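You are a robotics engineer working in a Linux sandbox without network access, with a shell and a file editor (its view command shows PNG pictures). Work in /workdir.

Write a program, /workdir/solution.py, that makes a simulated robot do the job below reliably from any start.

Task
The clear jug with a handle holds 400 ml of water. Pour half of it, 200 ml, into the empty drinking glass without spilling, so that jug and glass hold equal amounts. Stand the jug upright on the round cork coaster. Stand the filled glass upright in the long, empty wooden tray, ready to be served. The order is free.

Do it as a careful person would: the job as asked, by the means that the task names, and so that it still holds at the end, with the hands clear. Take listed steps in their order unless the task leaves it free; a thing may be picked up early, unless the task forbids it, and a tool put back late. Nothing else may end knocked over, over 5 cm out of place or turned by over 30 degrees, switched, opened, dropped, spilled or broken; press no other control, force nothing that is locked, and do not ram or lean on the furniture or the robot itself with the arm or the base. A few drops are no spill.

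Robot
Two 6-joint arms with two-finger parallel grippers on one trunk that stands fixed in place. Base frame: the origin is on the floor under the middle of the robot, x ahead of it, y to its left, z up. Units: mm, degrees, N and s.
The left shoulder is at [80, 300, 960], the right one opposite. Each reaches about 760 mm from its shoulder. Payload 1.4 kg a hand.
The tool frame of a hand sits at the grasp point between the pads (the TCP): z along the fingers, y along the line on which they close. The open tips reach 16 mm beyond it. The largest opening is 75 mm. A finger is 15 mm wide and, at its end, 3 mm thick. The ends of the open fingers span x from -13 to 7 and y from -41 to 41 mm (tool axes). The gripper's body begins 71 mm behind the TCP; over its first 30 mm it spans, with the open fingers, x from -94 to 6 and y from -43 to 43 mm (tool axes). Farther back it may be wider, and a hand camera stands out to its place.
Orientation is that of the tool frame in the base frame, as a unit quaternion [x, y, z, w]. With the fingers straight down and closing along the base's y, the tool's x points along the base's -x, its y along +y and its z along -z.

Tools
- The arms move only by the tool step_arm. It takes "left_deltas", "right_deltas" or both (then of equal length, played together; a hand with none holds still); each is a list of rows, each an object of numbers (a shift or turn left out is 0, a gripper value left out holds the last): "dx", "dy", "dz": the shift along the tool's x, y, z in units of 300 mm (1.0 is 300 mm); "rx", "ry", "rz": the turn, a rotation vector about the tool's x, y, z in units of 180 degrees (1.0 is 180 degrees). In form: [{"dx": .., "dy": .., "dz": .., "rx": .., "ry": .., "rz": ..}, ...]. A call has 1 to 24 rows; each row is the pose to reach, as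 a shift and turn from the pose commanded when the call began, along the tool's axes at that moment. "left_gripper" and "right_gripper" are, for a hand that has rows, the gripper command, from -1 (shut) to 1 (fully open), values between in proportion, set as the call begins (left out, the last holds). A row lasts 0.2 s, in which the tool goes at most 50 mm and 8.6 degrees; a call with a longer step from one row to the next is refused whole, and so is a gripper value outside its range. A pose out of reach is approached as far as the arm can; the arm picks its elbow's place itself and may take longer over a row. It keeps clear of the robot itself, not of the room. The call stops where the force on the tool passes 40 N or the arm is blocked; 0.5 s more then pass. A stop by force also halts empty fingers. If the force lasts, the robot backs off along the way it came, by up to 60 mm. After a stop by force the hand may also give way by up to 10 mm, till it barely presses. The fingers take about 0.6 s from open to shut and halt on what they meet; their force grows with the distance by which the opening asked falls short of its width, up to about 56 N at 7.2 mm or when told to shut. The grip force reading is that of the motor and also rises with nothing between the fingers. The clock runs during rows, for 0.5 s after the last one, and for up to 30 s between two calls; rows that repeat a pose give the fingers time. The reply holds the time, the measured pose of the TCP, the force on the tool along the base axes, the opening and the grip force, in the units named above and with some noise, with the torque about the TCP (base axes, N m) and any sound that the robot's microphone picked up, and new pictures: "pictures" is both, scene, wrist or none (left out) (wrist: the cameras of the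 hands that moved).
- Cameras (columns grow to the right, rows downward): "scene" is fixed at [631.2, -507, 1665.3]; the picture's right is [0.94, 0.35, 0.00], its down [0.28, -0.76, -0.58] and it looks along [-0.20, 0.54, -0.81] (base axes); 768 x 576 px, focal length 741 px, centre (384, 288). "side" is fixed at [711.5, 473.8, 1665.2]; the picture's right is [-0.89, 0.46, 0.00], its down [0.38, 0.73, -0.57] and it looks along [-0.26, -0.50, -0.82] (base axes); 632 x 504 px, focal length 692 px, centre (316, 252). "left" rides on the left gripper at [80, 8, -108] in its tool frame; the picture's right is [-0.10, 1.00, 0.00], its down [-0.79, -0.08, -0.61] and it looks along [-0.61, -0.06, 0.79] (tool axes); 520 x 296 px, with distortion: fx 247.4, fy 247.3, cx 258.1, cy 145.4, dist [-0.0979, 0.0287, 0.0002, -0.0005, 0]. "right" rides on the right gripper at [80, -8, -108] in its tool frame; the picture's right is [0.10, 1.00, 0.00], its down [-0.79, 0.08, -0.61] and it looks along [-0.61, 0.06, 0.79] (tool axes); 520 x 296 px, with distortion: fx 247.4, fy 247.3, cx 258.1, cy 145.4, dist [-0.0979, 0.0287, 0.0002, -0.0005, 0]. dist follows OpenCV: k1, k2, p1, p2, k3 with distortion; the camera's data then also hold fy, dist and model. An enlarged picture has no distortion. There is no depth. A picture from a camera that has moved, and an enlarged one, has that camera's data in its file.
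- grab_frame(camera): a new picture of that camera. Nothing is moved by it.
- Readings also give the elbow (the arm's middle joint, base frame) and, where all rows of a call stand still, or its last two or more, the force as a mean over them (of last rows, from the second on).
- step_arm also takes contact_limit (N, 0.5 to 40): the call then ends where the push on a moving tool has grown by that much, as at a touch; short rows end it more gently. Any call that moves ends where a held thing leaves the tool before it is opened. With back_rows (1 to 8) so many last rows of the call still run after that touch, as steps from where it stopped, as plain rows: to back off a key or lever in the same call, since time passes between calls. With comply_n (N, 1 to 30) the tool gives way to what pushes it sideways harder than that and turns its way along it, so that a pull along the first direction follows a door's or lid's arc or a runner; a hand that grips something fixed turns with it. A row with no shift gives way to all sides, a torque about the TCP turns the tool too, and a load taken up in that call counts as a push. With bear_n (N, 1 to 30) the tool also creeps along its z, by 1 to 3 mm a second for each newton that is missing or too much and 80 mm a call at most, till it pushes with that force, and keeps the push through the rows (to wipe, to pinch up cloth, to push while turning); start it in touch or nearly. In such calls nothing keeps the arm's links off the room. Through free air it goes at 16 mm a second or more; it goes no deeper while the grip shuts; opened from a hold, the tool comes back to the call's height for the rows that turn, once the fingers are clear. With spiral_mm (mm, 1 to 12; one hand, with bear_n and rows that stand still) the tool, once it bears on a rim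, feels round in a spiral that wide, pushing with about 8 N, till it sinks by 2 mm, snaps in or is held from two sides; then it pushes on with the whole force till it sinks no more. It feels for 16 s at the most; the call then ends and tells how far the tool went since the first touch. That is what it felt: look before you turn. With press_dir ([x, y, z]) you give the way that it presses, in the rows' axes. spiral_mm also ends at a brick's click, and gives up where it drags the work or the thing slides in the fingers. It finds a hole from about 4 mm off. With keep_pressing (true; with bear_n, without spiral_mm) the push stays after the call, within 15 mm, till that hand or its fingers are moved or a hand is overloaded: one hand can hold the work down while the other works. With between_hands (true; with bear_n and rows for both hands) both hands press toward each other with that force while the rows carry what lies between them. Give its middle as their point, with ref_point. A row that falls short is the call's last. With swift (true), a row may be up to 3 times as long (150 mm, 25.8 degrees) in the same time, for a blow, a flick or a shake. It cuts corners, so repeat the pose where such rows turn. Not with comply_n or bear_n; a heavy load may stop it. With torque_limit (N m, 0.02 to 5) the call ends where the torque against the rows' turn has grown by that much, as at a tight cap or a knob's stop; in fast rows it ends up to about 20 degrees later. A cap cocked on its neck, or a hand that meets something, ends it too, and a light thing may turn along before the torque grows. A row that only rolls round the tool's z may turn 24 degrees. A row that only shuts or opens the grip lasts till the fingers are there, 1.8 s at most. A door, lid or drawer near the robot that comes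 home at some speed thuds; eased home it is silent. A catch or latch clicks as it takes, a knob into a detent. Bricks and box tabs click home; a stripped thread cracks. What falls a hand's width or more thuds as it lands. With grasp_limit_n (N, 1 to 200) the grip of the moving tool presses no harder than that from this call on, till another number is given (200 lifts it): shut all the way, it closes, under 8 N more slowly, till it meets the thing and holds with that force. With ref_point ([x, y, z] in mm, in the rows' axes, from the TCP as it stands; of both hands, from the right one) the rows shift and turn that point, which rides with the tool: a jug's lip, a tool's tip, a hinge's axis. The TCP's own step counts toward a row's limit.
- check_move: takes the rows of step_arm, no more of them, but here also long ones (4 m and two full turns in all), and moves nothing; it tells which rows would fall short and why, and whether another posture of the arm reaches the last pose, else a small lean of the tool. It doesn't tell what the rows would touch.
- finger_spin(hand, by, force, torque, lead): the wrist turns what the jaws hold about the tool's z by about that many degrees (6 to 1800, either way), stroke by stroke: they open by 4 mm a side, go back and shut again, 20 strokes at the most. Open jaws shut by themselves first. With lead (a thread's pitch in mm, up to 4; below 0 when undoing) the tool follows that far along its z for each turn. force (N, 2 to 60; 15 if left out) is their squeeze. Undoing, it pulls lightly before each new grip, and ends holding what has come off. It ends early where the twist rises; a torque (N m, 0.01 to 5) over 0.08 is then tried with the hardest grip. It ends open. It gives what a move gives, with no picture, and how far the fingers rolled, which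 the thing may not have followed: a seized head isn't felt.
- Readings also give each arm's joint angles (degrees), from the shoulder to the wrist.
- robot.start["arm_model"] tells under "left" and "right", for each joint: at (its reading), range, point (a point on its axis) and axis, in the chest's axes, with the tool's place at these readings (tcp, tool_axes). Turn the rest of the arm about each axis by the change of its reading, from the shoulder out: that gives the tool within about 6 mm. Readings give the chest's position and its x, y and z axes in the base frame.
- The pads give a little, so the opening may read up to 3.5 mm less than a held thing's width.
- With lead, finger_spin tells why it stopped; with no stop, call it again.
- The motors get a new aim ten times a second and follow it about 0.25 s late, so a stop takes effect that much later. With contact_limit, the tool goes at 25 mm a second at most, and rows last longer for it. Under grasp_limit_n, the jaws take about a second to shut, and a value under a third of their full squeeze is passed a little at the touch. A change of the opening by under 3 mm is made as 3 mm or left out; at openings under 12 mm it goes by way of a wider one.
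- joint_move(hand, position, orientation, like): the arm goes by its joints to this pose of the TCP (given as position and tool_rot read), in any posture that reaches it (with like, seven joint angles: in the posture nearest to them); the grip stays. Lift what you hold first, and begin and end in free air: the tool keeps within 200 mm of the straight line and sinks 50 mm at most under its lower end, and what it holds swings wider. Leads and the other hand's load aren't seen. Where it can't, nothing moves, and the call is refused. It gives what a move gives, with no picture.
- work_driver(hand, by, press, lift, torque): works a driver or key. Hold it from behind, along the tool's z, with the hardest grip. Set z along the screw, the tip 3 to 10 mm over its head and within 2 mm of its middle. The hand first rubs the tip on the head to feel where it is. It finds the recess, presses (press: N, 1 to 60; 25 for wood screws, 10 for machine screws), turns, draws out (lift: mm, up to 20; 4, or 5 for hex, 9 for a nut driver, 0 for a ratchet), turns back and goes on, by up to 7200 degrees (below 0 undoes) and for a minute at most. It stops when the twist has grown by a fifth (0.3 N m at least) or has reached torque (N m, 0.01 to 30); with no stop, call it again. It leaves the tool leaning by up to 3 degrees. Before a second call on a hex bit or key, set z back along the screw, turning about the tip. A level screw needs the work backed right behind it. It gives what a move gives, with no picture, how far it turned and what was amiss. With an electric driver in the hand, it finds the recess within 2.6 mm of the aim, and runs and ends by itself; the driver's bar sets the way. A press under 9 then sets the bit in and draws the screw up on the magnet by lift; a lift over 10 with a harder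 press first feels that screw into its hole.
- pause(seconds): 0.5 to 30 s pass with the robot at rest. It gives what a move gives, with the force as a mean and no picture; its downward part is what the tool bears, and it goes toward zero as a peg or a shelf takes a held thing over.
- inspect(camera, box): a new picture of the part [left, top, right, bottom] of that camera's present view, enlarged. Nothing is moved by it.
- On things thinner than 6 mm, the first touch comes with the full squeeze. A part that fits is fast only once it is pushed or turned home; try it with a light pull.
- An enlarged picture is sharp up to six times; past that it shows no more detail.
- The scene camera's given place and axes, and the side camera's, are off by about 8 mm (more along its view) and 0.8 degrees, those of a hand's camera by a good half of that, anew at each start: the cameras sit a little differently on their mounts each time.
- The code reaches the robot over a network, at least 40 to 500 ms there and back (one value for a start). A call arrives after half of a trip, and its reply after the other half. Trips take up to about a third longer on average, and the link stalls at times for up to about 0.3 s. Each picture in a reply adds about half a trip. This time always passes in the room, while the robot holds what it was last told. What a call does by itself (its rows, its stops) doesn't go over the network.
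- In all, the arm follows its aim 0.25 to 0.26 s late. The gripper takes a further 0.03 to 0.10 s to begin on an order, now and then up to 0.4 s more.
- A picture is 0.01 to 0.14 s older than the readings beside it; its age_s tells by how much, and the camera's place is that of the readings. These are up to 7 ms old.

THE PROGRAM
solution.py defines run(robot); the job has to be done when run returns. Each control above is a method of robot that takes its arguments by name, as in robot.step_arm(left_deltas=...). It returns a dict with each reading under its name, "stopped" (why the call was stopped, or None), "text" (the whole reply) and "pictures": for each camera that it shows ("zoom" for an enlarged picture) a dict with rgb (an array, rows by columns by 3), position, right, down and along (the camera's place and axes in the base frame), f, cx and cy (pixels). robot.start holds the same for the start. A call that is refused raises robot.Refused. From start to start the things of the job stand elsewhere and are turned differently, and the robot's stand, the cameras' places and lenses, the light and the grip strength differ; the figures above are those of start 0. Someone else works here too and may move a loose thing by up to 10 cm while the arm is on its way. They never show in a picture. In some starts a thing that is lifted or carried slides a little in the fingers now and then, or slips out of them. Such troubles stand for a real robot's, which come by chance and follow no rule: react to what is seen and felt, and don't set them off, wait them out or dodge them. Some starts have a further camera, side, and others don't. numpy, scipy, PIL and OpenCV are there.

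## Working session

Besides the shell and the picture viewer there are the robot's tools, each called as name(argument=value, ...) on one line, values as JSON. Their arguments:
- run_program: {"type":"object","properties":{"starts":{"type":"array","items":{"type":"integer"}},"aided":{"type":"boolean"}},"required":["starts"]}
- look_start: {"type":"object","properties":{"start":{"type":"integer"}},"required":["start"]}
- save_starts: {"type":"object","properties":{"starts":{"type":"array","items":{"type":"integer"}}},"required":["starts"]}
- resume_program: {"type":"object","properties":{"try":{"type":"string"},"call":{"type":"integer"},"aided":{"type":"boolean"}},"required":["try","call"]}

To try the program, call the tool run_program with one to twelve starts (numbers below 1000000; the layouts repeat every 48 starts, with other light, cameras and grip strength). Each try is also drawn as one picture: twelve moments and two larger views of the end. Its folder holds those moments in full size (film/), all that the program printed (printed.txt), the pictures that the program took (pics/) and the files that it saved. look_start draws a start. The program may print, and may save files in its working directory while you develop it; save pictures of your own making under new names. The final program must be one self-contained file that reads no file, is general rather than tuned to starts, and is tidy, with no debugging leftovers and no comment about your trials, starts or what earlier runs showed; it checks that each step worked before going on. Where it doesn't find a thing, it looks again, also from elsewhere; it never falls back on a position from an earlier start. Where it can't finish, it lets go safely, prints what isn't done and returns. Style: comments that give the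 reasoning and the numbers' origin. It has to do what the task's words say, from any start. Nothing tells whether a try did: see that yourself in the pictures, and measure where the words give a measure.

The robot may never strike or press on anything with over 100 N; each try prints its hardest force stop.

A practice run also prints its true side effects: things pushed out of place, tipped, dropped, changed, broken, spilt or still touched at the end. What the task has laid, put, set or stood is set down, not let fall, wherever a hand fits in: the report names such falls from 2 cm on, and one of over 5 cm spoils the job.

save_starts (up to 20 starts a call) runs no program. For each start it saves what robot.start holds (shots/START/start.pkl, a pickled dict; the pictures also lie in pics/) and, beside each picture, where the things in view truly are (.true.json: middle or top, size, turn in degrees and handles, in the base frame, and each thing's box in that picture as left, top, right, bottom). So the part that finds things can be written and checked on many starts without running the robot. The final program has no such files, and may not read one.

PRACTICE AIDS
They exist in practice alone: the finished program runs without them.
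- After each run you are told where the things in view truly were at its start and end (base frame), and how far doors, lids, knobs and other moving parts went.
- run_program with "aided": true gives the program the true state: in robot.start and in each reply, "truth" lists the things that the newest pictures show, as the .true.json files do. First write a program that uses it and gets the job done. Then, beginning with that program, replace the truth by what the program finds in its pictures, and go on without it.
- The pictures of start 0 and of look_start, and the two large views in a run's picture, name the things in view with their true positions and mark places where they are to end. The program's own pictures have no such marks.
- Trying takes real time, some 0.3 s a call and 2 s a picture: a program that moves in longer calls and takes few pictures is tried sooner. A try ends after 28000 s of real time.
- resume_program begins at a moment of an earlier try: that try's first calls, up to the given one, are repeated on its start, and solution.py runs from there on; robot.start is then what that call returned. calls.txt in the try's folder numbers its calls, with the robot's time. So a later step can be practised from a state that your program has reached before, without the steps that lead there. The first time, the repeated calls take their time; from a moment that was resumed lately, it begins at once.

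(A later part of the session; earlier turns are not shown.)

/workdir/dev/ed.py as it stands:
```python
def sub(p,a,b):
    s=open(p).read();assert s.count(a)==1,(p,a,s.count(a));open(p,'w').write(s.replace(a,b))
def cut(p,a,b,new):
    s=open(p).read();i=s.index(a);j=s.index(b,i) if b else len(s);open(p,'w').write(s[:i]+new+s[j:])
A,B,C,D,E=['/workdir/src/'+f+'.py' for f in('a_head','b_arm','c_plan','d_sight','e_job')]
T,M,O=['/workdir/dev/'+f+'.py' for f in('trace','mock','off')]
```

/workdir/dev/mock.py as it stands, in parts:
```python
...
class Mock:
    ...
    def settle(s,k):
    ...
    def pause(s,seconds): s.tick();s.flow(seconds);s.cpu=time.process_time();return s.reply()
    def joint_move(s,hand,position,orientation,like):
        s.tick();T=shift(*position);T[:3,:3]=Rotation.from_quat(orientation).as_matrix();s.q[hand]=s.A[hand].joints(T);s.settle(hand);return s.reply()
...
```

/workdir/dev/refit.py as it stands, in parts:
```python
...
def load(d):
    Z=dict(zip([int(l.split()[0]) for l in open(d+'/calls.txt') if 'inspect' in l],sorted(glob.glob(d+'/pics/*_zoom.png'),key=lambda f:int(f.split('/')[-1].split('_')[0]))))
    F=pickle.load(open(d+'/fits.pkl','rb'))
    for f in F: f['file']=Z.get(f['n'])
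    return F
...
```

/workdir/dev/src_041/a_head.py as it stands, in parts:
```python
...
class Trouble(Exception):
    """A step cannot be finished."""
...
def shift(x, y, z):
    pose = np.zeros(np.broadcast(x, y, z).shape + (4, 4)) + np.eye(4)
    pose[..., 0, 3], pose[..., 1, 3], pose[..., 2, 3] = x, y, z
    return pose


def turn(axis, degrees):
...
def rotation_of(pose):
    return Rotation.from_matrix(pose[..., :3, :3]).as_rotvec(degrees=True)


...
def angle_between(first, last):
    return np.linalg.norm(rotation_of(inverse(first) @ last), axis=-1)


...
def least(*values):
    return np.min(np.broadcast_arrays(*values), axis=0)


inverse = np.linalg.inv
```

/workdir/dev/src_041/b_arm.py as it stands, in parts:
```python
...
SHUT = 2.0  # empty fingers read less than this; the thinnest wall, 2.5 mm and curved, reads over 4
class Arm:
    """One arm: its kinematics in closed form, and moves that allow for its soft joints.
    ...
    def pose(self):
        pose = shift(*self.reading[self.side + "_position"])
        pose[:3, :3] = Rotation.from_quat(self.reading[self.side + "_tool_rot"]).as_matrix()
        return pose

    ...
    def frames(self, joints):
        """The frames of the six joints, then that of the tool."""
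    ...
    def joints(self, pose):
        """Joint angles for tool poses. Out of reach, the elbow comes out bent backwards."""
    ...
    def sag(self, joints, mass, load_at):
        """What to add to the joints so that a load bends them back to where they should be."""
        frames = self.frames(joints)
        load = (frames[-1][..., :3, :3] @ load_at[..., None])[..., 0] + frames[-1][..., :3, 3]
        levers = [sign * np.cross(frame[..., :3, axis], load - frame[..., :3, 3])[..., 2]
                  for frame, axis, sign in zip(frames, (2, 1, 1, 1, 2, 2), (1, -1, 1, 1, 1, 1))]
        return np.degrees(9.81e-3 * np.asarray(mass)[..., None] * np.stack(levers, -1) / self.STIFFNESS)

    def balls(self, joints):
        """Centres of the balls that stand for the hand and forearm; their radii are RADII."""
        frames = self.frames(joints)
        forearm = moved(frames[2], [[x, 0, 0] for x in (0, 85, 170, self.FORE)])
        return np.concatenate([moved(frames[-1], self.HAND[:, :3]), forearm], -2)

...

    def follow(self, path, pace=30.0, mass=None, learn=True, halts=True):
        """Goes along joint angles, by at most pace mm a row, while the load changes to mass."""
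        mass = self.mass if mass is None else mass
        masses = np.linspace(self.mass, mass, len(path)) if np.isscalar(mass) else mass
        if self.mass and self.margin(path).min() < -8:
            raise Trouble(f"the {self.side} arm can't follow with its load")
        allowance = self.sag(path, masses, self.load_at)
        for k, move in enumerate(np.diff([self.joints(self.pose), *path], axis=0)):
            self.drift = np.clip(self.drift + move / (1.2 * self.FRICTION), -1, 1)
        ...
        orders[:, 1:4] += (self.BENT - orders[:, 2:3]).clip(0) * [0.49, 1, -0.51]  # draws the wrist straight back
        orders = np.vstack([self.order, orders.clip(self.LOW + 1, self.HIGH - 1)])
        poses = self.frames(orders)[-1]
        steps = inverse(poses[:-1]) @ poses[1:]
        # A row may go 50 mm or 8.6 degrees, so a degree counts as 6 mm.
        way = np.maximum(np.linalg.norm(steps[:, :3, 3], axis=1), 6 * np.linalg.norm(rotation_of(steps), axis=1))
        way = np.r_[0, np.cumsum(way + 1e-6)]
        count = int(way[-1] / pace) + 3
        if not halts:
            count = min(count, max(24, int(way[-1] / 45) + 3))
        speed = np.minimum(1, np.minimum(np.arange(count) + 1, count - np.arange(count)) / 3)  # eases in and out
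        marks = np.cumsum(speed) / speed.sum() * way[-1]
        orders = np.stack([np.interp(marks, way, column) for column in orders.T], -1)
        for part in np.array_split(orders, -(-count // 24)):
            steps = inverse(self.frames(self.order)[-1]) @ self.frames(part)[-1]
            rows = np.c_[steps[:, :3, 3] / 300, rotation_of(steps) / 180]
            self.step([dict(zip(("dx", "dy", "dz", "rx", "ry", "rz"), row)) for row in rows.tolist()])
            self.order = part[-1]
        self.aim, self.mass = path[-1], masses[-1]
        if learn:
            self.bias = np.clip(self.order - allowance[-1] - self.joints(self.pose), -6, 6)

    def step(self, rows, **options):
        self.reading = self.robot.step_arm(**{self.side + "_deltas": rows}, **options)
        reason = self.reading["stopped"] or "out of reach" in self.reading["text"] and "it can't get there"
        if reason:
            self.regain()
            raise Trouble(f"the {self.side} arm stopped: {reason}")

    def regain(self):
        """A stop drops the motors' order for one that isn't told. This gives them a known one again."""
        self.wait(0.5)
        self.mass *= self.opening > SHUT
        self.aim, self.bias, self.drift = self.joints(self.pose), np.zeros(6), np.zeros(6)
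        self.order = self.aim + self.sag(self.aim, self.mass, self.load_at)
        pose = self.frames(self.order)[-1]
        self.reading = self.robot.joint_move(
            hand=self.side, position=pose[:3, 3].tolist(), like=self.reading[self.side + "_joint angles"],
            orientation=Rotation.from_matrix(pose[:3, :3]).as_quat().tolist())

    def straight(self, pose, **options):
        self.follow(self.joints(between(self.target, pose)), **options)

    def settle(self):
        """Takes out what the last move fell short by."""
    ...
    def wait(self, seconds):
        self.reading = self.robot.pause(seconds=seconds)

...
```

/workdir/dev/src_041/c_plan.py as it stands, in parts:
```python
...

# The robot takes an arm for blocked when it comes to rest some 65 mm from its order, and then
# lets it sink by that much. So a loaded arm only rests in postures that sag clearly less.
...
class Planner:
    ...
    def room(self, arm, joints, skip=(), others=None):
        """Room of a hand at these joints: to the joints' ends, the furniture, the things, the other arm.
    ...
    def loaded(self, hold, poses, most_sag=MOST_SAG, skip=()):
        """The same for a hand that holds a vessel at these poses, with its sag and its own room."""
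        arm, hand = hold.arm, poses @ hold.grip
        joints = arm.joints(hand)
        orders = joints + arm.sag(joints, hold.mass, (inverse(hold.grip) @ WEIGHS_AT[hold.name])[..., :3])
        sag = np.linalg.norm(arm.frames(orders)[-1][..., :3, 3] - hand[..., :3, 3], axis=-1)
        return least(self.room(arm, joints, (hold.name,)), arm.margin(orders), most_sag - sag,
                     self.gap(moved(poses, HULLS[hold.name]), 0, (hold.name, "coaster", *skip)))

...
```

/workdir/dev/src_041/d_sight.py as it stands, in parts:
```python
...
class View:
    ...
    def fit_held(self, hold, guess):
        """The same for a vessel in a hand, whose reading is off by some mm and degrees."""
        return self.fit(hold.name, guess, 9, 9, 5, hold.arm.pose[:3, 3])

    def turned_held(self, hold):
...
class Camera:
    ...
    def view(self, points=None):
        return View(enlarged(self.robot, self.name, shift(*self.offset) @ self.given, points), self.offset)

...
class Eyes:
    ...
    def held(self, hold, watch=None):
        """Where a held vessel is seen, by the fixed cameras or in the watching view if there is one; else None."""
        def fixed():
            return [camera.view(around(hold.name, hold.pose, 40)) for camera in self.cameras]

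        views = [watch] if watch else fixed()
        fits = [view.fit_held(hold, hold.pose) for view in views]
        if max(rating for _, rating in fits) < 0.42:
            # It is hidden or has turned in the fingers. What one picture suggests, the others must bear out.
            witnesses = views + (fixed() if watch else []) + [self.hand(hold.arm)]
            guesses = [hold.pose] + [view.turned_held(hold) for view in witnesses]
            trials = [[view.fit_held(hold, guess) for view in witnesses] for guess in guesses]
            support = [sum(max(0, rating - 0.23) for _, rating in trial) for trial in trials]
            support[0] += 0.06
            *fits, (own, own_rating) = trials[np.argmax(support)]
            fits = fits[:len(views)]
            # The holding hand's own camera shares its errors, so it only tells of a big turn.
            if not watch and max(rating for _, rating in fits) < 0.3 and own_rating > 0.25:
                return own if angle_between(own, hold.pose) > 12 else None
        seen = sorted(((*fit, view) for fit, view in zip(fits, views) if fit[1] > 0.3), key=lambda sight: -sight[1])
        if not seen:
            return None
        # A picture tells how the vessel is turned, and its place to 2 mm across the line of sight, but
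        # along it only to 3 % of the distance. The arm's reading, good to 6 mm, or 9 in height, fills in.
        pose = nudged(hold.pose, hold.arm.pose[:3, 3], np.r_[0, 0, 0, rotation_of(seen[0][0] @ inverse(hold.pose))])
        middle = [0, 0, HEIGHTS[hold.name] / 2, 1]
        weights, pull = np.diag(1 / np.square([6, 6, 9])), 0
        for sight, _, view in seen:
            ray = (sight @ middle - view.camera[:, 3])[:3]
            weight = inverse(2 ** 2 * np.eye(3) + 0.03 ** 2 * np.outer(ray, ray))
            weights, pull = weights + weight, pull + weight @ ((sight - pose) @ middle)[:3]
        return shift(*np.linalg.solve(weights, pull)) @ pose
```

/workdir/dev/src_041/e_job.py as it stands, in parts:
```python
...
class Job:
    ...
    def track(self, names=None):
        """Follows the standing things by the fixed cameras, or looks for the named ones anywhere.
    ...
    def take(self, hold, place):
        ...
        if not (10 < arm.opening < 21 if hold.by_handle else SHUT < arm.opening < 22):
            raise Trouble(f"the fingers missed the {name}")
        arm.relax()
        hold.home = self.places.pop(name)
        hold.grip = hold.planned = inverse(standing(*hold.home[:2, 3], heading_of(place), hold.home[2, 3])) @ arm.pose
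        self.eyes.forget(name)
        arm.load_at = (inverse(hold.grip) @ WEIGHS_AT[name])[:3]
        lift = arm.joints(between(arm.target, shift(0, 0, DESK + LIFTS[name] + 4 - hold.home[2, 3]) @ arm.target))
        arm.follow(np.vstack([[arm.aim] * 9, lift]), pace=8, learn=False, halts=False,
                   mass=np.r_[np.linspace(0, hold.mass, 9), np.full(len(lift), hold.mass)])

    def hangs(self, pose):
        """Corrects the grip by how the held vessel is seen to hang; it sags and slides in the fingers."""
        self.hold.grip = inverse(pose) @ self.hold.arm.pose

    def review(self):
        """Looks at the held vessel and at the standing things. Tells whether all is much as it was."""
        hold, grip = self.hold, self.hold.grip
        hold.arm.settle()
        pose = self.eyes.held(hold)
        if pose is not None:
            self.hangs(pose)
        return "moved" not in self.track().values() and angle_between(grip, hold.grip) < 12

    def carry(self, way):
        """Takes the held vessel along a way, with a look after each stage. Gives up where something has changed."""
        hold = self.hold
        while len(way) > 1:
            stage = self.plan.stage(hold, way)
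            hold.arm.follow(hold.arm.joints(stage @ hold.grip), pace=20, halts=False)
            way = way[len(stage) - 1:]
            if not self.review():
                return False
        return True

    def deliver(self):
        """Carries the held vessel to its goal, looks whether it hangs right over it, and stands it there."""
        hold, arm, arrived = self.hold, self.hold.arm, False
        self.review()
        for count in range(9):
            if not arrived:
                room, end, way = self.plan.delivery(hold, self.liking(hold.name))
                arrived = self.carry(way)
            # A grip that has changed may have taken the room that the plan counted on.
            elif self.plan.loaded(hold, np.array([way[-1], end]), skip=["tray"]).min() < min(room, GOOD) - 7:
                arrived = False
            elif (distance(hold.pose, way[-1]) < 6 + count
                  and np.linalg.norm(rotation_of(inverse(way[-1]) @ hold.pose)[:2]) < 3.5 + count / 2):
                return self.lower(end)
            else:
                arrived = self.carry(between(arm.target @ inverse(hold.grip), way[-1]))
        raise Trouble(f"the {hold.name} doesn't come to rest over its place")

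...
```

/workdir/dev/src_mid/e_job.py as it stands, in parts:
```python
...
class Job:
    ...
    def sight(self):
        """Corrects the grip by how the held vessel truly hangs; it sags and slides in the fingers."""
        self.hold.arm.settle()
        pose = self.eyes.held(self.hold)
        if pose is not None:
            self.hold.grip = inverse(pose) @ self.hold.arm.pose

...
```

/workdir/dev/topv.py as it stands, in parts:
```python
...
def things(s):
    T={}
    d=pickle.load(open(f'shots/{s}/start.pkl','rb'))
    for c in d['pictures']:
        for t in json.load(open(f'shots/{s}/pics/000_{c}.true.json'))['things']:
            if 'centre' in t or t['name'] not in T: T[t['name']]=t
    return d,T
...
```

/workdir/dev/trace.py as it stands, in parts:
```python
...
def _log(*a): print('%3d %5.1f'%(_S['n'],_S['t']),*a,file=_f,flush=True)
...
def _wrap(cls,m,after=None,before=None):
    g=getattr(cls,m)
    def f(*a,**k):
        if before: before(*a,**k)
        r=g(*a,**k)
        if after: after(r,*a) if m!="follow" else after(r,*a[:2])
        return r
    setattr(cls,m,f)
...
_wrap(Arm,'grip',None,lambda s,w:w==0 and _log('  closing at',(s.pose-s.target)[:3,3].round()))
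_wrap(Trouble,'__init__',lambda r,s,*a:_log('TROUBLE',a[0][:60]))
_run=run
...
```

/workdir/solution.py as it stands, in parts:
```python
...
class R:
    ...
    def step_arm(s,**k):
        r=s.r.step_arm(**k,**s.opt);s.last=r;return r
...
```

```bash
cd /workdir; cut -c1-260 runs/043_start10/printed.txt | tr -s ' ' | sed 's/\[ /[/g' | head -75
```

```text
joint_move
 jm 0 100 off [1. 0. -1.] defl 51 dq [1.8 -1.4 -5.5] dt 1.1 
 jm 0 100 off [1. 1. -1.] defl 51 dq [1.8 -1.4 -5.5] dt 0.9 
 jm 0 95 off [1. 1. 3.] defl 47 dq [1.4 -0.8 -6.5] dt 1.0 
 jm 60 100 off [-2. -1. 4.] defl 50 dq [1. -2.4 -4.8] dt 1.3 
 jm 150 100 off [-2. -0. -2.] defl 62 dq [1.4 -2.8 -5.1] dt 1.3 
 jm 150 105 off [-1. -0. 1.] defl 59 dq [1.7 -2. -5.4] dt 1.0 
 jm 150 70 off [-1. -1. 6.] defl 54 dq [1.5 -0.9 -6.9] dt 1.1 
 jm 150 70 off [-1. -1. 7.] defl 53 dq [1.5 -0.9 -6.7] dt 1.0 
 jm 0 100 off [4. -1. 2.] defl 47 dq [2.2 -0.4 -5.8] dt 1.4 
clock: 369.0
left_position: [586.2, 150.8, 1032.0]
left_tool_rot: [0.063, 0.78, -0.064, 0.619]
left_wrist_force: [5.8, -1.2, -3.4]
left_ft_torque: [0.14, -0.01, -0.09]
left_opening: 6.2
left_gripper_force: 58.2
left_joint angles: [17.7, 14.6, 0.0, 109.2, -20.6, 97.0, 3.0]
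left_elbow: [142.1, 274.1, 1215.1]
right_position: [250.6, -528.0, 1019.1]
right_tool_rot: [0.402, 0.867, -0.125, 0.267]
right_wrist_force: [-0.2, 0.9, -0.1]
right_ft_torque: [-0.08, -0.05, 0.02]
right_opening: 74.8
right_gripper_force: 0.2
right_joint angles: [-50.1, -16.0, 0.0, 113.2, 48.4, 89.9, -0.3]
right_elbow: [26.0, -260.1, 1214.0]
chest position: [-0.1, 0.1, 960.3]
chest axes: [[1.0, 0.0001, -0.0001], [-0.0001, 1.0, 0.0], [0.0001, 0.0, 1.0]]
{}
 go STOP 0 100 in row 3 (left hand): the arm was blocke
 go 90 100 off [-1. 1. -3.] defl 53 dq [1.1 -2.4 -5.1] dt 2.4 
 go 90 100 off [-1. 1. -4.] defl 53 dq [1.2 -2.3 -5.2] dt 1.3 
 go STOP 90 80 in row 4 (left hand): the arm was blocke
 go 150 90 off [-1. 1. -3.] defl 55 dq [1.1 -2.8 -4.5] dt 2.1 
 go 150 90 off [-1. 1. -2.] defl 55 dq [1. -2.9 -4.5] dt 1.5 
{'comply_n': 30}
 go 0 100 off [1. 1. -7.] defl 53 dq [2.2 -1.1 -5.9] dt 1.4 
 go 90 100 off [-1. 0. -3.] defl 53 dq [1.1 -2.8 -4.3] dt 2.4 
 go 90 100 off [-0. 1. -4.] defl 53 dq [1.3 -2.4 -4.7] dt 1.3 
 go STOP 90 80 in row 4 (left hand): the arm was blocke
 go 150 90 off [-1. -0. -3.] defl 56 dq [1.3 -2.2 -5.2] dt 2.2 
 go 150 90 off [-1. 0. -3.] defl 56 dq [1.4 -2.1 -5.3] dt 1.4 
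{'contact_limit': 40}
 go STOP 0 100 in row 3 (left hand): the arm was blocke
 go 90 100 off [-1. 1. -4.] defl 54 dq [1.3 -2.3 -5.1] dt 4.8 
 go STOP 90 100 in row 3 (left hand): the arm was blocke
 go STOP 90 80 in row 5 (left hand): the arm was blocke
 go 150 90 off [-1. 1. -3.] defl 56 dq [1.2 -2.4 -5.2] dt 3.7 
 go 150 90 off [-1. 1. -3.] defl 56 dq [1.3 -2.2 -5.3] dt 1.4 
{'swift': True}
 go STOP 0 100 in row 3 (left hand): the arm was blocke
 go 90 100 off [-1. 0. -3.] defl 53 dq [1.2 -2.4 -4.9] dt 2.4 
 go 90 100 off [-0. 0. -4.] defl 53 dq [1.3 -2.1 -5.2] dt 1.4 
 go 90 80 off [0. 0. -1.] defl 48 dq [1.3 -0.6 -7. ] dt 1.6 
 go 150 90 off [-1. 0. -3.] defl 56 dq [1.3 -2.2 -5.3] dt 2.0 
 go 150 90 off [-1. 0. -3.] defl 55 dq [1.2 -2.4 -5. ] dt 1.4 
{'torque_limit': 5}
 go STOP 0 100 in row 3 (left hand): the arm was blocke
 go 90 100 off [-1. 1. -3.] defl 53 dq [1.1 -2.3 -5.1] dt 2.4 
 go 90 100 off [-1. 1. -3.] defl 53 dq [1.1 -2.3 -5.1] dt 1.4 
 go STOP 90 80 in row 4 (left hand): the arm was blocke
 go 150 90 off [-1. 0. -2.] defl 55 dq [1.2 -2.4 -5. ] dt 2.2 
 go 150 90 off [-1. 0. -2.] defl 55 dq [1.2 -2.3 -5.1] dt 1.4 
{'left_gripper': -1}
 go STOP 0 100 in row 3 (left hand): the arm was blocke
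 go 90 100 off [-1. 0. -4.] defl 53 dq [1.1 -2.2 -5.4] dt 2.4 
 go 90 100 off [-1. 2. -3.] defl 53 dq [1.1 -2.1 -5.7] dt 1.4 
 go STOP 90 80 in row 4 (left hand): the arm was blocke
 go 150 90 off [-1. 0. -3.] defl 56 dq [1.2 -2.5 -4.9] dt 2.2 
 go 150 90 off [-1. 0. -3.] defl 55 dq [1.2 -2.5 -4.9] dt 1.4 
```

```bash
cd /workdir; grep -h "off aim" runs/041_*/log.txt runs/036_*/log.txt | tr -s ' ' | sed 's/\[ /[/g' | head -24; grep -n -A12 "the arm was blocke" runs/043_start10/printed.txt | head -5; grep -l "blocked" runs/*/log.txt runs/*/printed.txt
```

```text
 38 60.0 off aim right [-8. -4. -17.] aim [21. 31. 19. 89. 41. -67.] order [21. 36. 22. 84. 44. -67.]
 39 61.4 off aim right [-8. -4. -17.] aim [21. 31. 19. 89. 41. -67.] order [21. 36. 22. 84. 43. -67.]
288 399.8 off aim left [-3. 1. -14.] aim [-22. 26. 30. 20. 40. -24.] order [-21. 27. 27. 16. 40. -25.]
325 448.5 off aim left [-3. 1. -16.] aim [-21. 25. 29. 20. 38. -22.] order [-21. 27. 27. 16. 38. -23.]
273 329.1 off aim left [2. -1. 17.] aim [-23. 27. 40. 21. 12. -5.] order [-23. 29. 40. 16. 14. -4.]
274 332.2 off aim left [-11. 2. -14.] aim [-23. 28. 39. 23. 12. -5.] order [-23. 28. 39. 23. 13. -5.]
310 531.3 off aim left [4. 0. 16.] aim [-20. 23. 33. 21. -15. -8.] order [-20. 25. 31. 15. -16. -8.]
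311 533.2 off aim left [5. 0. 19.] aim [-20. 23. 33. 20. -15. -8.] order [-20. 25. 32. 15. -16. -8.]
314 539.0 off aim left [2. -0. 15.] aim [-20. 22. 34. 17. -15. -8.] order [-20. 24. 33. 12. -16. -8.]
391 512.5 off aim left [17. -6. 42.] aim [-16. 61. 141. -62. -23. 10.] order [-16. 61. 141. -63. -22. 10.]
392 514.1 off aim left [19. -7. 38.] aim [-16. 61. 141. -62. -23. 10.] order [-16. 59. 142. -55. -22. 11.]
424 563.3 off aim left [7. -6. 26.] aim [-16. 61. 143. -65. -22. 9.] order [-17. 61. 143. -65. -21. 9.]
425 564.9 off aim left [8. -8. 25.] aim [-16. 61. 143. -65. -22. 9.] order [-16. 59. 143. -61. -21. 11.]
427 575.5 off aim left [-6. 9. -29.] aim [-16. 83. 142. -42. -22. 9.] order [-16. 82. 141. -40. -20. 11.]
428 576.8 off aim left [-6. 9. -29.] aim [-16. 83. 142. -42. -22. 9.] order [-16. 82. 141. -40. -21. 11.]
435 584.5 off aim left [-5. 5. -15.] aim [-27. 74. 122. -31. -1. 2.] order [-28. 74. 121. -34. -0. 1.]
458 610.7 off aim left [3. -3. 14.] aim [-23. 16. 13. 25. 29. -18.] order [-23. 18. 11. 21. 29. -20.]
459 612.1 off aim left [11. -5. 72.] aim [-23. 16. 13. 25. 29. -18.] order [-23. 17. 11. 22. 30. -20.]
470 626.6 off aim left [-28. 15. -69.] aim [-32. 40. 58. 8. 43. -26.] order [-32. 40. 60. 9. 45. -27.]
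494 660.4 off aim left [11. 12. 9.] aim [50. 107. 100. 62. 0. 0.] order [50. 105. 97. 64. 1. -1.]
 90 105.6 off aim right [1. 1. 14.] aim [12. 111. 129. 35. -12. 28.] order [12. 113. 128. 29. -12. 29.]
198 171.2 off aim right [3. 8. 26.] aim [-6. 62. 144. -55. 55. -23.] order [-6. 63. 143. -58. 59. -21.]
250 234.0 off aim right [10. 5. 17.] aim [33. 110. 136. 18. -16. 17.] order [33. 111. 134. 12. -16. 18.]
305 299.6 off aim right [4. 6. 14.] aim [34. 109. 134. 22. -19. 20.] order [35. 108. 132. 16. -21. 21.]
31:  go STOP 0 100 in row 3 (left hand): the arm was blocke
32-  go 90 100 off [-1.  1. -3.] defl 53 dq [ 1.1 -2.4 -5.1] dt 2.4 
33-  go 90 100 off [-1.  1. -4.] defl 53 dq [ 1.2 -2.3 -5.2] dt 1.3 
34:  go STOP 90 80 in row 4 (left hand): the arm was blocke
35-  go 150 90 off [-1.  1. -3.] defl 55 dq [ 1.1 -2.8 -4.5] dt 2.1 
runs/031_start2/log.txt
runs/031_start4/log.txt
runs/041_start10/log.txt
runs/005_start8/printed.txt
runs/006_start14/printed.txt
runs/007_start14/printed.txt
runs/008_start14/printed.txt
runs/009_start14/printed.txt
runs/011_start4/printed.txt
runs/012_start14/printed.txt
runs/017_start19/printed.txt
runs/018_start18/printed.txt
runs/019_start18/printed.txt
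runs/020_start18/printed.txt
runs/031_start2/printed.txt
runs/031_start4/printed.txt
runs/041_start10/printed.txt
runs/042_start10/printed.txt
```

```bash
cd /workdir; cat > dev/x_block.py <<'EOF'


import pickle,itertools
np.set_printoptions(precision=1,suppress=True,linewidth=200,legacy='1.25')
class R:
    def __init__(s,r): s.r=r;s.start=r.pause(seconds=0.5)
    def __getattr__(s,k): return getattr(s.r,k)
def run(robot):
    rb=R(robot);arm=Arm(rb,'left')
    arm.mass=0.42
    arm.load_at=(inverse(arm.pose)@np.array([593,121,808+36,1]))[:3]
    rot=arm.pose.copy();out=[]
    def jm(order):
        arm.order=order;pose=arm.frames(order)[-1]
        arm.reading=robot.joint_move(hand='left',position=pose[:3,3].tolist(),like=arm.reading['left_joint angles'],orientation=Rotation.from_matrix(pose[:3,:3]).as_quat().tolist())
    for x,p in((0,0),(0,9),(-120,0),(150,0),(150,9),(150,18)):
        aim=arm.joints(shift(x,0,110)@rot@turn('y',p));O=aim+arm.sag(aim,arm.mass,arm.load_at)
        for sg in itertools.product((-1,1),repeat=3):
            jm(O+np.r_[0,np.array(sg)*[2,2,3.5],0,0]);jm(O);arm.wait(1)
            q=arm.joints(arm.pose);before=arm.reading;d=np.linalg.norm((arm.frames(O)[-1]-arm.pose)[:3,3]);a=angle_between(arm.frames(O)[-1],arm.pose)
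            arm.reading=r=robot.step_arm(left_deltas=[{'dx':1e-4}])
            out.append((x,p,sg,O,q,bool(r['stopped'])))
            print(x,p,'B' if r['stopped'] else '-','d %.0f a %.1f'%(d,a),(O-q)[1:4],np.round(before['left_wrist_force']).astype(int),'' if r['stopped'] else (O-arm.joints(arm.pose))[1:4])
    pickle.dump(out,open('blk.pkl','wb'))
EOF
cat src/a_head.py src/b_arm.py dev/x_block.py > solution.py
```

```text
(no output)
```

resume_program(try="041_start10", call=257)

```text
start 10: the program ran to its end; ended at 599 s after 193 calls; force stops 0; side effects: tumbler is still touched; picture: runs/044_start10/film.png
truly, at the start (base frame, mm): water jug middle [560.0, -16.0, 834.0], turned 78.0 degrees; tumbler middle [399.0, 128.0, 796.0], turned -131.0 degrees; coaster top [434.0, -113.0, 756.0], turned -1.0 degrees; string tray top [771.0, 129.0, 754.0], turned -92.0 degrees; coaster middle [434.0, -113.0, 753.0], turned -1.0 degrees; practice notebook middle [520.0, 450.0, 758.0], turned -84.0 degrees; pencil middle [490.0, 565.0, 756.0], turned 7.0 degrees; computer mouse middle [780.0, 395.0, 771.0], turned -80.0 degrees; string tray middle [771.0, 129.0, 770.0], turned -92.0 degrees
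truly, at the end (base frame, mm): water jug middle [434.0, -132.0, 840.0], turned -103.0 degrees; tumbler middle [670.0, 134.0, 943.0], turned -96.0 degrees; string tray top [771.0, 129.0, 754.0], turned -92.0 degrees; string tray middle [771.0, 129.0, 770.0], turned -92.0 degrees; computer mouse middle [780.0, 395.0, 771.0], turned -80.0 degrees; desk lamp arm middle [727.0, 455.0, 1181.0], turned to 0.1 degrees (shut -25.0, open 30.0); desk lamp button middle [960.0, 110.0, 773.0], slid to -0.0 (shut 0.0, open 3.0); desk lamp middle [1010.0, 90.0, 940.0], turned -90.0 degrees; practice notebook middle [520.0, 450.0, 758.0], turned -84.0 degrees; pen middle [1036.0, 375.0, 825.0], turned 29.0 degrees; coaster middle [435.0, -113.0, 753.0], turned 1.0 degrees; pencil middle [1033.0, 406.0, 839.0], turned -29.0 degrees
truly, parts that move: desk lamp button slides from 0 (shut) to 3 (open) mm: -0 at the start, -0 to -0 on the way, -0 at the end; desk lamp arm turns from -25 (shut) to 30 (open) degrees: 0.1 at the start, 0.1 to 0.1 on the way, 0.1 at the end
.  -2.6 -5.1] [-5  2 -6] [ 1.  -2.6 -5.2]
0 0 - d 53 a 9.3 [ 1.  -2.2 -5.9] [-5  2 -6] [ 1.  -2.2 -5.9]
0 9 - d 51 a 8.7 [ 2.6 -0.9 -5. ] [ 6 -2 -4] [ 2.6 -0.9 -5. ]
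0 9 - d 54 a 9.2 [ 2.7 -1.1 -5.3] [ 5 -1 -3] [ 2.6 -1.1 -5.3]
0 9 B d 59 a 9.7 [ 2.6 -1.8 -5.1] [ 3 -1 -5] 
0 9 B d 65 a 10.5 [ 2.9 -2.1 -5.3] [ 1  0 -8] 
0 9 - d 35 a 6.5 [ 0.8 -1.1 -4.4] [ 0  0 -3] [ 0.8 -1.2 -4.4]
0 9 - d 38 a 7.2 [ 0.8 -1.2 -5.1] [ 0  1 -1] [ 0.8 -1.1 -5.3]
0 9 - d 45 a 7.9 [ 0.9 -2.1 -4.8] [-5  1 -7] [ 0.9 -2.1 -4.8]
0 9 - d 48 a 8.5 [ 1.  -2.  -5.4] [-5  2 -6] [ 1.  -2.  -5.4]
-120 0 - d 47 a 9.3 [ 2.1 -1.  -6. ] [ 4 -1 -4] [ 2.1 -1.  -6. ]
-120 0 - d 49 a 9.6 [ 2.  -1.1 -6.2] [ 4 -2 -4] [ 2.  -1.1 -6.2]
-120 0 - d 57 a 10.6 [ 2.3 -2.  -6.1] [ 2  0 -7] [ 2.3 -2.  -6.1]
-120 0 - d 59 a 10.9 [ 2.4 -2.1 -6.2] [ 1  0 -8] [ 2.4 -2.  -6.2]
-120 0 - d 39 a 7.8 [ 0.9 -1.1 -5.6] [ 0  1 -3] [ 0.9 -1.1 -5.5]
-120 0 - d 38 a 7.8 [ 0.9 -1.  -5.6] [ 0  0 -2] [ 0.9 -1.  -5.6]
-120 0 - d 50 a 9.0 [ 1.  -2.4 -5.3] [-1  0 -6] [ 1.  -2.4 -5.4]
-120 0 - d 51 a 9.8 [ 0.9 -2.1 -6.6] [-3  0 -6] [ 0.9 -2.1 -6.6]
150 0 B d 78 a 10.5 [ 3.8 -1.5 -5.1] [10 -3 -4] 
150 0 B d 78 a 11.1 [ 3.6 -1.3 -6.1] [ 9 -2 -5] 
150 0 B d 85 a 11.4 [ 3.8 -2.4 -5.1] [ 1  1 -8] 
150 0 B d 85 a 11.8 [ 3.6 -2.2 -5.9] [ 1  0 -7] 
150 0 B d 52 a 8.3 [ 1.8 -1.2 -5.2] [ 2 -1 -2] 
150 0 B d 61 a 9.2 [ 2.2 -1.5 -5.4] [ 5 -2 -3] 
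150 0 B d 63 a 9.6 [ 1.7 -2.5 -5.3] [-7  2 -8] 
150 0 - d 63 a 9.9 [ 1.8 -2.  -6.1] [-6  2 -6] [ 1.9 -1.9 -6.1]
150 9 B d 76 a 11.0 [ 2.9 -2.9 -5.1] [-3  0 -7] 
150 9 B d 61 a 9.3 [ 3.3  0.1 -6.1] [ 7 -2 -2] 
150 9 B d 72 a 10.1 [ 3.5 -1.6 -4.9] [-5  0 -8] 
150 9 B d 70 a 9.7 [ 3.2 -1.9 -4.5] [10 -2 -3] 
150 9 - d 66 a 9.6 [ 2.9 -1.6 -5. ] [13 -4 -1] [ 2.8 -1.8 -4.9]
150 9 B d 58 a 8.8 [ 2.2 -1.8 -4.8] [-5  2 -6] 
150 9 - d 59 a 8.9 [ 1.8 -2.8 -4.2] [-6  1 -8] [ 1.8 -2.6 -4.3]
150 9 - d 44 a 7.5 [ 0.7 -2.3 -4.3] [-15   3  -9] [ 0.8 -2.1 -4.4]
150 18 - d 56 a 8.3 [-33.9 -76.9  34.8] [12 -2 -2] [-33.9 -76.9  34.9]
150 18 - d 59 a 8.6 [-34.7 -78.6  35.4] [-2  0 -7] [-34.6 -78.5  35.4]
150 18 - d 60 a 8.9 [-34.  -77.5  34.7] [10 -3 -3] [-34.  -77.5  34.7]
150 18 - d 61 a 9.0 [-34.  -77.6  34.7] [11 -3 -3] [-34.  -77.6  34.7]
150 18 - d 41 a 6.8 [-36.5 -78.7  35.5] [-8  2 -7] [-36.5 -78.7  35.5]
150 18 - d 39 a 6.9 [-36.4 -78.   34.8] [-8  2 -5] [-36.4 -78.   34.8]
150 18 - d 40 a 6.8 [-35.6 -77.2  34.9] [ 1  1 -4] [-35.6 -77.2  34.9]
150 18 - d 41 a 6.9 [-35.7 -77.4  34.9] [ 3 -1 -3] [-35.7 -77.5  35. ]
```

```bash
cd /workdir; head -8 runs/044_start10/printed.txt; cat > dev/t_blk.py <<'EOF'
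import pickle
for f in('a_head','b_arm'): exec(open(f'/workdir/src/{f}.py').read())
np.set_printoptions(precision=1,suppress=True,linewidth=200,legacy='1.25')
class R: start=pickle.load(open('/workdir/shots/10/start.pkl','rb'))
arm=Arm(R,'left')
for x,p,sg,O,q,b in pickle.load(open('/workdir/runs/044_start10/blk.pkl','rb'))[:40]:
    F,G=arm.frames(O),arm.frames(q)
    print(x,p,'B' if b else '-','tcp',(F[-1]-G[-1])[:3,3].round(),'wrist %.0f'%np.linalg.norm((F[3]-G[3])[:3,3]),'flange %.0f'%np.linalg.norm((F[5]-G[5])[:3,3]))
EOF
python dev/t_blk.py | paste - - | tr -s ' '
```

```text
0 0 B d 59 a 9.6 [ 3.  -1.2 -5.3] [ 6 -1 -6] 
0 0 B d 57 a 10.0 [ 2.6 -0.9 -6.4] [ 5 -2 -3] 
0 0 B d 69 a 11.0 [ 2.9 -2.4 -5.4] [ 1  1 -9] 
0 0 B d 68 a 11.4 [ 2.9 -1.9 -6.5] [ 2  0 -8] 
0 0 - d 41 a 7.7 [ 0.9 -1.2 -5.3] [-1  0 -3] [ 0.9 -1.3 -5.3]
0 0 B d 40 a 7.9 [ 1.1 -0.7 -6. ] [ 1  0 -2] 
0 0 - d 53 a 9.0 [ 1.  -2.6 -5.1] [-5  2 -6] [ 1.  -2.6 -5.2]
0 0 - d 53 a 9.3 [ 1.  -2.2 -5.9] [-5  2 -6] [ 1.  -2.2 -5.9]
0 0 B tcp [ 5. -4. 59.] wrist 22 flange 33	0 0 B tcp [ 6. -4. 57.] wrist 19 flange 30
0 0 B tcp [ 9. -6. 69.] wrist 26 flange 39	0 0 B tcp [ 9. -5. 67.] wrist 24 flange 37
0 0 - tcp [ 8. -5. 40.] wrist 10 flange 20	0 0 B tcp [ 7. -4. 40.] wrist 9 flange 18
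0 0 - tcp [12. -6. 51.] wrist 16 flange 27	0 0 - tcp [12. -5. 51.] wrist 15 flange 26
0 9 - tcp [ 8. -3. 51.] wrist 21 flange 30	0 9 - tcp [ 9. -4. 53.] wrist 22 flange 31
0 9 B tcp [11. -4. 58.] wrist 24 flange 34	0 9 B tcp [12. -5. 63.] wrist 27 flange 38
0 9 - tcp [10. -4. 33.] wrist 9 flange 17	0 9 - tcp [11. -5. 36.] wrist 10 flange 18
0 9 - tcp [13. -5. 43.] wrist 14 flange 24	0 9 - tcp [14. -6. 45.] wrist 14 flange 24
-120 0 - tcp [ 7. -4. 47.] wrist 12 flange 23	-120 0 - tcp [ 8. -5. 48.] wrist 12 flange 23
-120 0 - tcp [10. -6. 56.] wrist 16 flange 29	-120 0 - tcp [10. -6. 58.] wrist 17 flange 30
-120 0 - tcp [ 8. -5. 37.] wrist 8 flange 17	-120 0 - tcp [ 8. -5. 37.] wrist 7 flange 17
-120 0 - tcp [12. -6. 48.] wrist 13 flange 25	-120 0 - tcp [12. -7. 49.] wrist 12 flange 24
150 0 B tcp [ 3. -2. 78.] wrist 38 flange 50	150 0 B tcp [ 4. -2. 77.] wrist 35 flange 48
150 0 B tcp [ 5. -2. 85.] wrist 42 flange 55	150 0 B tcp [ 5. -3. 84.] wrist 40 flange 53
150 0 B tcp [ 5. -2. 52.] wrist 20 flange 30	150 0 B tcp [ 5. -2. 60.] wrist 25 flange 36
150 0 B tcp [ 7. -3. 62.] wrist 25 flange 36	150 0 - tcp [ 7. -3. 62.] wrist 24 flange 36
150 9 B tcp [ 9. -3. 76.] wrist 38 flange 50	150 9 B tcp [ 6. -3. 60.] wrist 29 flange 38
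150 9 B tcp [ 5. -3. 72.] wrist 38 flange 48	150 9 B tcp [ 5. -3. 69.] wrist 37 flange 47
150 9 - tcp [ 6. -3. 65.] wrist 33 flange 43	150 9 B tcp [ 7. -3. 57.] wrist 27 flange 36
150 9 - tcp [ 7. -3. 58.] wrist 28 flange 37	150 9 - tcp [ 9. -3. 43.] wrist 17 flange 25
```

```bash
cd /workdir; python - <<'EOF'
exec(open('dev/ed.py').read())
sub(B,'''    def balls(self, joints):''','''    def droop(self, joints, mass, load_at):
        """How many mm a load pulls the tool from its order."""
        ordered = self.frames(joints + self.sag(joints, mass, load_at))[-1]
        return np.linalg.norm((ordered - self.frames(joints)[-1])[..., :3, 3], axis=-1)

    def balls(self, joints):''')
sub(B,"def follow(self, path, pace=30.0, mass=None, learn=True, halts=True):","def follow(self, path, pace=30.0, mass=None, learn=True):")
sub(B,'''        if not halts:
            count = min(count, max(24, int(way[-1] / 45) + 3))
''','')
cut(B,"        for part in np.array_split(orders","        self.aim, self.mass = path[-1]",'''        for part in np.array_split(orders, -(-count // 24)):
            # Rows that end with the tool far under its order, by some 35 mm and 3 mm for each newton, are taken
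            # for blocked, and the arm then sinks with its load. Moves by the joints aren't judged so.
            if self.droop(part[-1] - allowance[-1], masses[-1], self.load_at) > 31 + 32 * masses[-1]:
                for piece in np.array_split(part, -(-len(part) // 4)):
                    self.swing(piece[-1])
                    self.check()
            else:
                steps = inverse(self.frames(self.order)[-1]) @ self.frames(part)[-1]
                rows = np.c_[steps[:, :3, 3] / 300, rotation_of(steps) / 180]
                self.step([dict(zip(("dx", "dy", "dz", "rx", "ry", "rz"), row)) for row in rows.tolist()])
                self.order = part[-1]
''')
cut(B,"    def step(self","    def straight(",'''    def step(self, rows, **options):
        self.reading = self.robot.step_arm(**{self.side + "_deltas": rows}, **options)
        self.check()

    def swing(self, order):
        pose = self.frames(order)[-1]
        self.reading = self.robot.joint_move(
            hand=self.side, position=pose[:3, 3].tolist(), like=self.reading[self.side + "_joint angles"],
            orientation=Rotation.from_matrix(pose[:3, :3]).as_quat().tolist())
        self.order = order

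    def check(self):
        """A stop drops the motors' order for one that isn't told, so they are then given a known one again."""
        reason = self.reading["stopped"] or "out of reach" in self.reading["text"] and "it can't get there"
        if reason:
            self.wait(0.5)
            self.mass *= self.opening > SHUT
            self.aim, self.bias, self.drift = self.joints(self.pose), np.zeros(6), np.zeros(6)
            self.swing(self.aim + self.sag(self.aim, self.mass, self.load_at))
            raise Trouble(f"the {self.side} arm stopped: {reason}")

''')
s=open(E).read().replace(", halts=False","");open(E,'w').write(s)
cut(C,"# The robot takes an arm for blocked","READY = ",'''MOST_SAG = 65.0  # an arm that its load bends further than this sways, and comes to rest poorly
''')
cut(C,"        arm, hand = hold.arm, poses @ hold.grip","        return least(self.room(arm, joints, (hold.name,))",'''        arm, joints = hold.arm, hold.arm.joints(poses @ hold.grip)
        load = hold.mass, (inverse(hold.grip) @ WEIGHS_AT[hold.name])[..., :3]
''')
sub(C,"arm.margin(orders), most_sag - sag,","arm.margin(joints + arm.sag(joints, *load)),\n                     most_sag - arm.droop(joints, *load),")
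sub(D,'''        return self.fit(hold.name, guess, 9, 9, 5, hold.arm.pose[:3, 3])
''','''        return self.fit(hold.name, guess, 9, 9, 0.5 if self.overhead(hold) else 5, hold.arm.pose[:3, 3])

    def overhead(self, hold):
        """Whether this looks down into the glass. All its lines then run near the rim, and any lean seems to fit."""
        ray = self.camera[:3, 3] - hold.pose[:3, 3]
        return hold.name == "glass" and ray[2] > 1.8 * np.hypot(*ray[:2])
''')
sub(D,'''        if max(rating for _, rating in fits) < 0.42:
            # It is hidden or has turned in the fingers. What one picture suggests, the others must bear out.''','''        if hold.by_handle and max(rating for _, rating in fits) < 0.42:
            # It is hidden, or its weight has turned it in the fingers, which a vessel that hangs by its
            # rim isn't prone to. What one picture suggests, the others must bear out.''')
sub(D,'''        seen = sorted(((*fit, view) for fit, view in zip(fits, views) if fit[1] > 0.3), key=lambda sight: -sight[1])
''','''        seen = [(*fit, view) for fit, view in zip(fits, views) if fit[1] > (0.2 if view.overhead(hold) else 0.3)]
        seen.sort(key=lambda sight: sight[2].overhead(hold) - sight[1])
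''')
sub(D,"middle = [0, 0, HEIGHTS[hold.name] / 2, 1]\n","mouth = [0, 0, HEIGHTS[hold.name], 1]\n")
sub(D,"ray = (sight @ middle - view.camera[:, 3])[:3]","ray = (sight @ mouth - view.camera[:, 3])[:3]")
sub(D,"((sight - pose) @ middle)[:3]","((sight - pose) @ mouth)[:3]")
cut(E,"    def review(self):","    def deliver(",'''    def review(self):
        """Looks at the held vessel and at the standing things. Tells whether these are where they were."""
        self.hold.arm.settle()
        pose = self.eyes.held(self.hold)
        if pose is not None:
            self.hangs(pose)
        return "moved" not in self.track().values()

    def carry(self, way):
        """Takes the held vessel along a way, with a look after each stage. Gives up where something has changed."""
        hold, arm, grip = self.hold, self.hold.arm, self.hold.grip
        margin = min(GOOD, arm.margin(arm.joints(way @ grip)).min())
        while len(way) > 1:
            stage = self.plan.stage(hold, way)
            arm.follow(arm.joints(stage @ hold.grip), pace=20)
            way = way[len(stage) - 1:]
            if (not self.review() or angle_between(grip, hold.grip) > 12
                    or arm.margin(arm.joints(way @ hold.grip)).min() < margin - 10):
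                return False
        return True

''')
sub(T,"_wrap(Trouble,","_wrap(Arm,'swing',lambda r,s,o:_log('    swing %.0f'%np.linalg.norm((s.frames(o)[-1]-s.pose)[:3,3])))\n_wrap(Trouble,")
EOF
grep -n "regain\|halts" src/*.py dev/*.py | head; cat dev/mocks.sh; sed -n 1,200p dev/mock.py | head -120
```

```text
src/c_plan.py:260:        # The way there only halts where it may, so its sag doesn't count.
src/c_plan.py:271:        halts = (gone > 90) & (gone < gone[-1] - 40) & (self.loaded(hold, way) > 0)
src/c_plan.py:272:        return way[:halts.argmax() + 1] if halts.any() else way
dev/exp_dump.py:10:    a.regain()
dev/exp_dump.py:12:        a.straight(shift(-100,-20,70)@a.target,halts=False)
dev/exp_dump.py:13:        a.straight(shift(470,-20,960)@pointing(-38,20),halts=False)
dev/exp_dump.py:17:        a.straight(a.target@turn('y',25),halts=False)
dev/exp_dump.py:19:        a.straight(shift(0,0,70)@a.target,halts=False)
dev/exp_dump.py:21:        a.straight(pouring(G,93,40,830)@HANDLE_GRIP,halts=False)
dev/job_aided.py:46:        path=arm.joints(between(arm.target,pose));arm.follow(np.vstack([path,[path[-1]]*9]),mass=np.r_[[arm.mass]*len(path),np.linspace(arm.mass,0,9)],pace=6,learn=False,halts=False)
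#!/bin/bash
cd /workdir; for e in "$@"; do (echo "$e: $(python dev/mock.py $e 2>&1 | tail -14 | sed 's/mock: //;s/released/rel/;s/height/h/' | tr '\n' '|' | tr -s ' ')") & if [ $(jobs -r | wc -l) -ge 2 ]; then wait -n; fi; done; wait
"""Stand-in robot for smoke tests: python mock.py start [event...]; events: call:move:name:dx:dy, call:slip, call:stop, blind:name, noside"""
import sys,os,pickle,json,time
os.makedirs('/tmp/mock%d'%os.getpid(),exist_ok=True);os.chdir('/tmp/mock%d'%os.getpid())
exec(open('/workdir/solution.py').read())
sys.path.insert(0,'/workdir/dev')
from off import layout
FR=0.7*Arm.FRICTION
class Mock:
    class Refused(Exception): pass
    def __init__(s,start,events):
        s.start,s.P=layout(start);s.ev=[e.split(':') for e in events];s.n=0;s.t=0;s.water=0;s.spill=0
        if ['noside'] in s.ev: s.start['pictures'].pop('side')
        s.A={k:Arm(s,k) for k in('left','right')};s.q={k:a.order for k,a in s.A.items()};s.op={k:75 for k in s.A};s.held=None;s.fr={k:np.zeros(6) for k in s.A}
        s.mount={k:inverse(a.pose)@View(s.start['pictures'][k]).camera for k,a in s.A.items()};s.pose={k:a.pose for k,a in s.A.items()};s.pl=Planner(list(s.A.values()),s.P,None);s.worst=99
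    def rest(s,name,p):
        if name=='jug': return 756 if distance(p,s.P['coaster'])<50 else 750
        return 754 if (abs((inverse(s.P['tray'])@p)[:2,3])<[121,61]).all() else 750
    def settle(s,k):
        a=s.A[k];Q=s.q[k]-s.fr[k];s.pose[k]=a.frames(Q)[-1]
        if s.held and s.held[0]==k:
            _,name,g=s.held;m={'jug':.72-s.water/1000,'glass':.22+s.water/1000}[name];at=(inverse(g)@WEIGHS_AT[name])[:3]
            for f in np.linspace(1,0,41):
                q=Q
                for _ in range(4): q=Q-a.sag(q,m*f,at)
                s.pose[k]=a.frames(q)[-1];s.P[name]=s.pose[k]@inverse(g)
                if s.P[name][2,3]>=s.rest(name,s.P[name]): break
    def flow(s,dt):
        s.t+=dt;J=s.P['jug'];tilt=np.degrees(np.arccos(min(1,J[2,2])))
        for _ in range(int(dt*20)):
            d=max(0,(tilt-64)*18-s.water-s.spill)/1.5/20
            if np.linalg.norm(moved(J,[LIP])[0,:2]-s.P['glass'][:2,3])<30: s.water+=d
            else: s.spill+=d
    def drop(s):
        k,name,g=s.held;p=s.P[name];print('   mock: released',name,'height %.0f'%(p[2,3]-s.rest(name,p)),'t %.0f'%s.t,'call',s.n,'tilt %.0f'%np.degrees(np.arccos(min(1,p[2,2]))));s.P[name]=standing(*p[:2,3],heading_of(p),s.rest(name,p));s.held=None
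    def reply(s,stopped=None):
        r=dict(stopped=stopped,text='',clock=s.t,pictures={})
        for k in s.A: r.update({k+'_position':s.pose[k][:3,3].tolist(),k+'_tool_rot':Rotation.from_matrix(s.pose[k][:3,:3]).as_quat(),k+'_opening':s.op[k],k+'_joint angles':[0]*7})
        return r
    def tick(s):
        s.n+=1;now=time.process_time();s.flow(0.2+min(30,now-getattr(s,'cpu',now)));out=None
        for e in s.ev:
            if e[0].isdigit() and int(e[0])<=s.n and e[1]=='move': s.P[e[2]]=shift(float(e[3]),float(e[4]),0)@s.P[e[2]];e[0]='x';print('   mock: moved',e[2])
    def step_arm(s,**kw):
        s.tick();k='left' if 'left_deltas' in kw else 'right';a=s.A[k];base=a.frames(s.q[k])[-1];last=base;stopped=None;rows=kw[k+'_deltas'];assert 1<=len(rows)<=24
        if k+'_gripper' in kw:
            w=(kw[k+'_gripper']+1)*37.5;assert -1e-9<=w<=75+1e-9
            if s.held and s.held[0]==k and w>20: s.drop()
            s.op[k]=w
            if w<1:
                for name in('jug','glass'):
                    p=(inverse(s.P[name])@s.pose[k])[:3,3]
                    if abs(np.hypot(*p[:2])-38)<15 and -25<p[2]-HEIGHTS[name]<3: s.held=(k,name,inverse(s.P[name])@s.pose[k]);s.op[k]=8
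                    if name=='jug' and np.linalg.norm(p-[80,6,98])<14: s.held=(k,name,inverse(s.P[name])@s.pose[k]);s.op[k]=15
        for i,row in enumerate(rows):
            T=shift(*[300*row.get(c,0) for c in('dx','dy','dz')]);T[:3,:3]=Rotation.from_rotvec([np.pi*row.get(c,0) for c in('rx','ry','rz')]).as_matrix();T=base@T;d=inverse(last)@T
            if np.linalg.norm(d[:3,3])>50 or np.degrees(Rotation.from_matrix(d[:3,:3]).magnitude())>8.6: raise s.Refused('long row')
            last=T;q=a.joints(T);s.fr[k]=np.clip(s.fr[k]+q-s.q[k],-FR,FR);s.q[k]=q;s.settle(k);s.flow(.2)
            gap=s.pl.gap(a.balls(a.joints(s.pose[k])),Arm.RADII,[n for n in('jug','glass') if np.linalg.norm((inverse(s.P[n])@s.pose[k])[:3,3]-[0,0,100])<150])
            if gap<min(s.worst,0): s.worst=gap;print('   mock: touch',s.n,round(float(gap)))
            for e in s.ev:
                if e[0].isdigit() and int(e[0])<=s.n and i>=len(rows)//2 and len(rows)>2:
                    if e[1]=='slip' and s.held and s.held[0]==k: s.drop();s.op[k]=0;stopped='left the tool';e[0]='x'
                    if e[1]=='slide' and s.held and s.held[0]==k: s.held=(k,s.held[1],s.held[2]@turn('y',float(e[2])));e[0]='x';print('   mock: slid',s.n,s.held[1])
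                    if e[1]=='stop': stopped='blocked';e[0]='x'
            if stopped: s.q[k]=a.joints(s.pose[k]);s.settle(k);break
        s.flow(.5);s.cpu=time.process_time();return s.reply(stopped)
    def pause(s,seconds): s.tick();s.flow(seconds);s.cpu=time.process_time();return s.reply()
    def joint_move(s,hand,position,orientation,like):
        s.tick();T=shift(*position);T[:3,:3]=Rotation.from_quat(orientation).as_matrix();s.q[hand]=s.A[hand].joints(T);s.settle(hand);return s.reply()
    def inspect(s,camera,box):
        s.tick();p=dict(s.start['pictures'][camera]);h,w=p['rgb'].shape[:2];z=min(w/(box[2]-box[0]),h/(box[3]-box[1]))
        p.update(f=p['f']*z,cx=w/2+z*(p['cx']-(box[0]+box[2])/2),cy=h/2+z*(p['cy']-(box[1]+box[3])/2))
        if camera in s.A: C=s.pose[camera]@s.mount[camera];p.update(right=C[:3,0],down=C[:3,1],along=C[:3,2],position=C[:3,3])
        v=View(p,np.array({'scene':[15,-10,0],'side':[-5,12,0]}.get(camera,0)));im=np.full((h,w,3),70,np.uint8)
        def line(P,l,c=(190,190,190),fill=False):
            if (moved(inverse(v.camera)@P,l)[:,2]<20).any(): return
            u=[(v.pixels(P,l)*16).astype(np.int32)];cv2.fillPoly(im,u,c,cv2.LINE_AA,4) if fill else cv2.polylines(im,u,False,c,1,cv2.LINE_AA,4)
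        for name in('coaster','tray','jug','glass'):
            if ['blind',name] in s.ev and camera not in s.A: continue
            P=s.P[name];L=outline(name,v.eye(P),3)
            if name in('coaster','tray'): line(P,L[0],(170,125,75),True)
            for l in L: line(P,l)
            if name in FLOORS and P[2,2]>.99:
                z=np.arange(FLOORS[name],90,.1);lv=np.interp(s.water if name=='glass' else 400-s.water-s.spill,[volume(name,k) for k in z],z);line(P,round_points(np.interp(lv,*WALLS[name])-THICK,np.arange(0,361,6),lv))
        if camera in s.A:
            for l in finger_lines(s.op[camera]): line(s.pose[camera],l,(0,0,0))
        p['rgb']=(im+np.random.normal(0,4,im.shape)).clip(0,255).astype(np.uint8);s.cpu=time.process_time()
        return dict(stopped=None,text='',pictures={'zoom':p})
m=Mock(int(sys.argv[1]),sys.argv[2:]);t=time.time();run(m)
print('end: calls',m.n,'t %.0f'%m.t,'cpu %.0f'%(time.time()-t),'water %.0f spill %.0f'%(m.water,m.spill),'jug off %.0f'%distance(m.P['jug'],m.P['coaster']),'glass',(inverse(m.P['tray'])@m.P['glass'])[:2,3].round(),os.getcwd())
```

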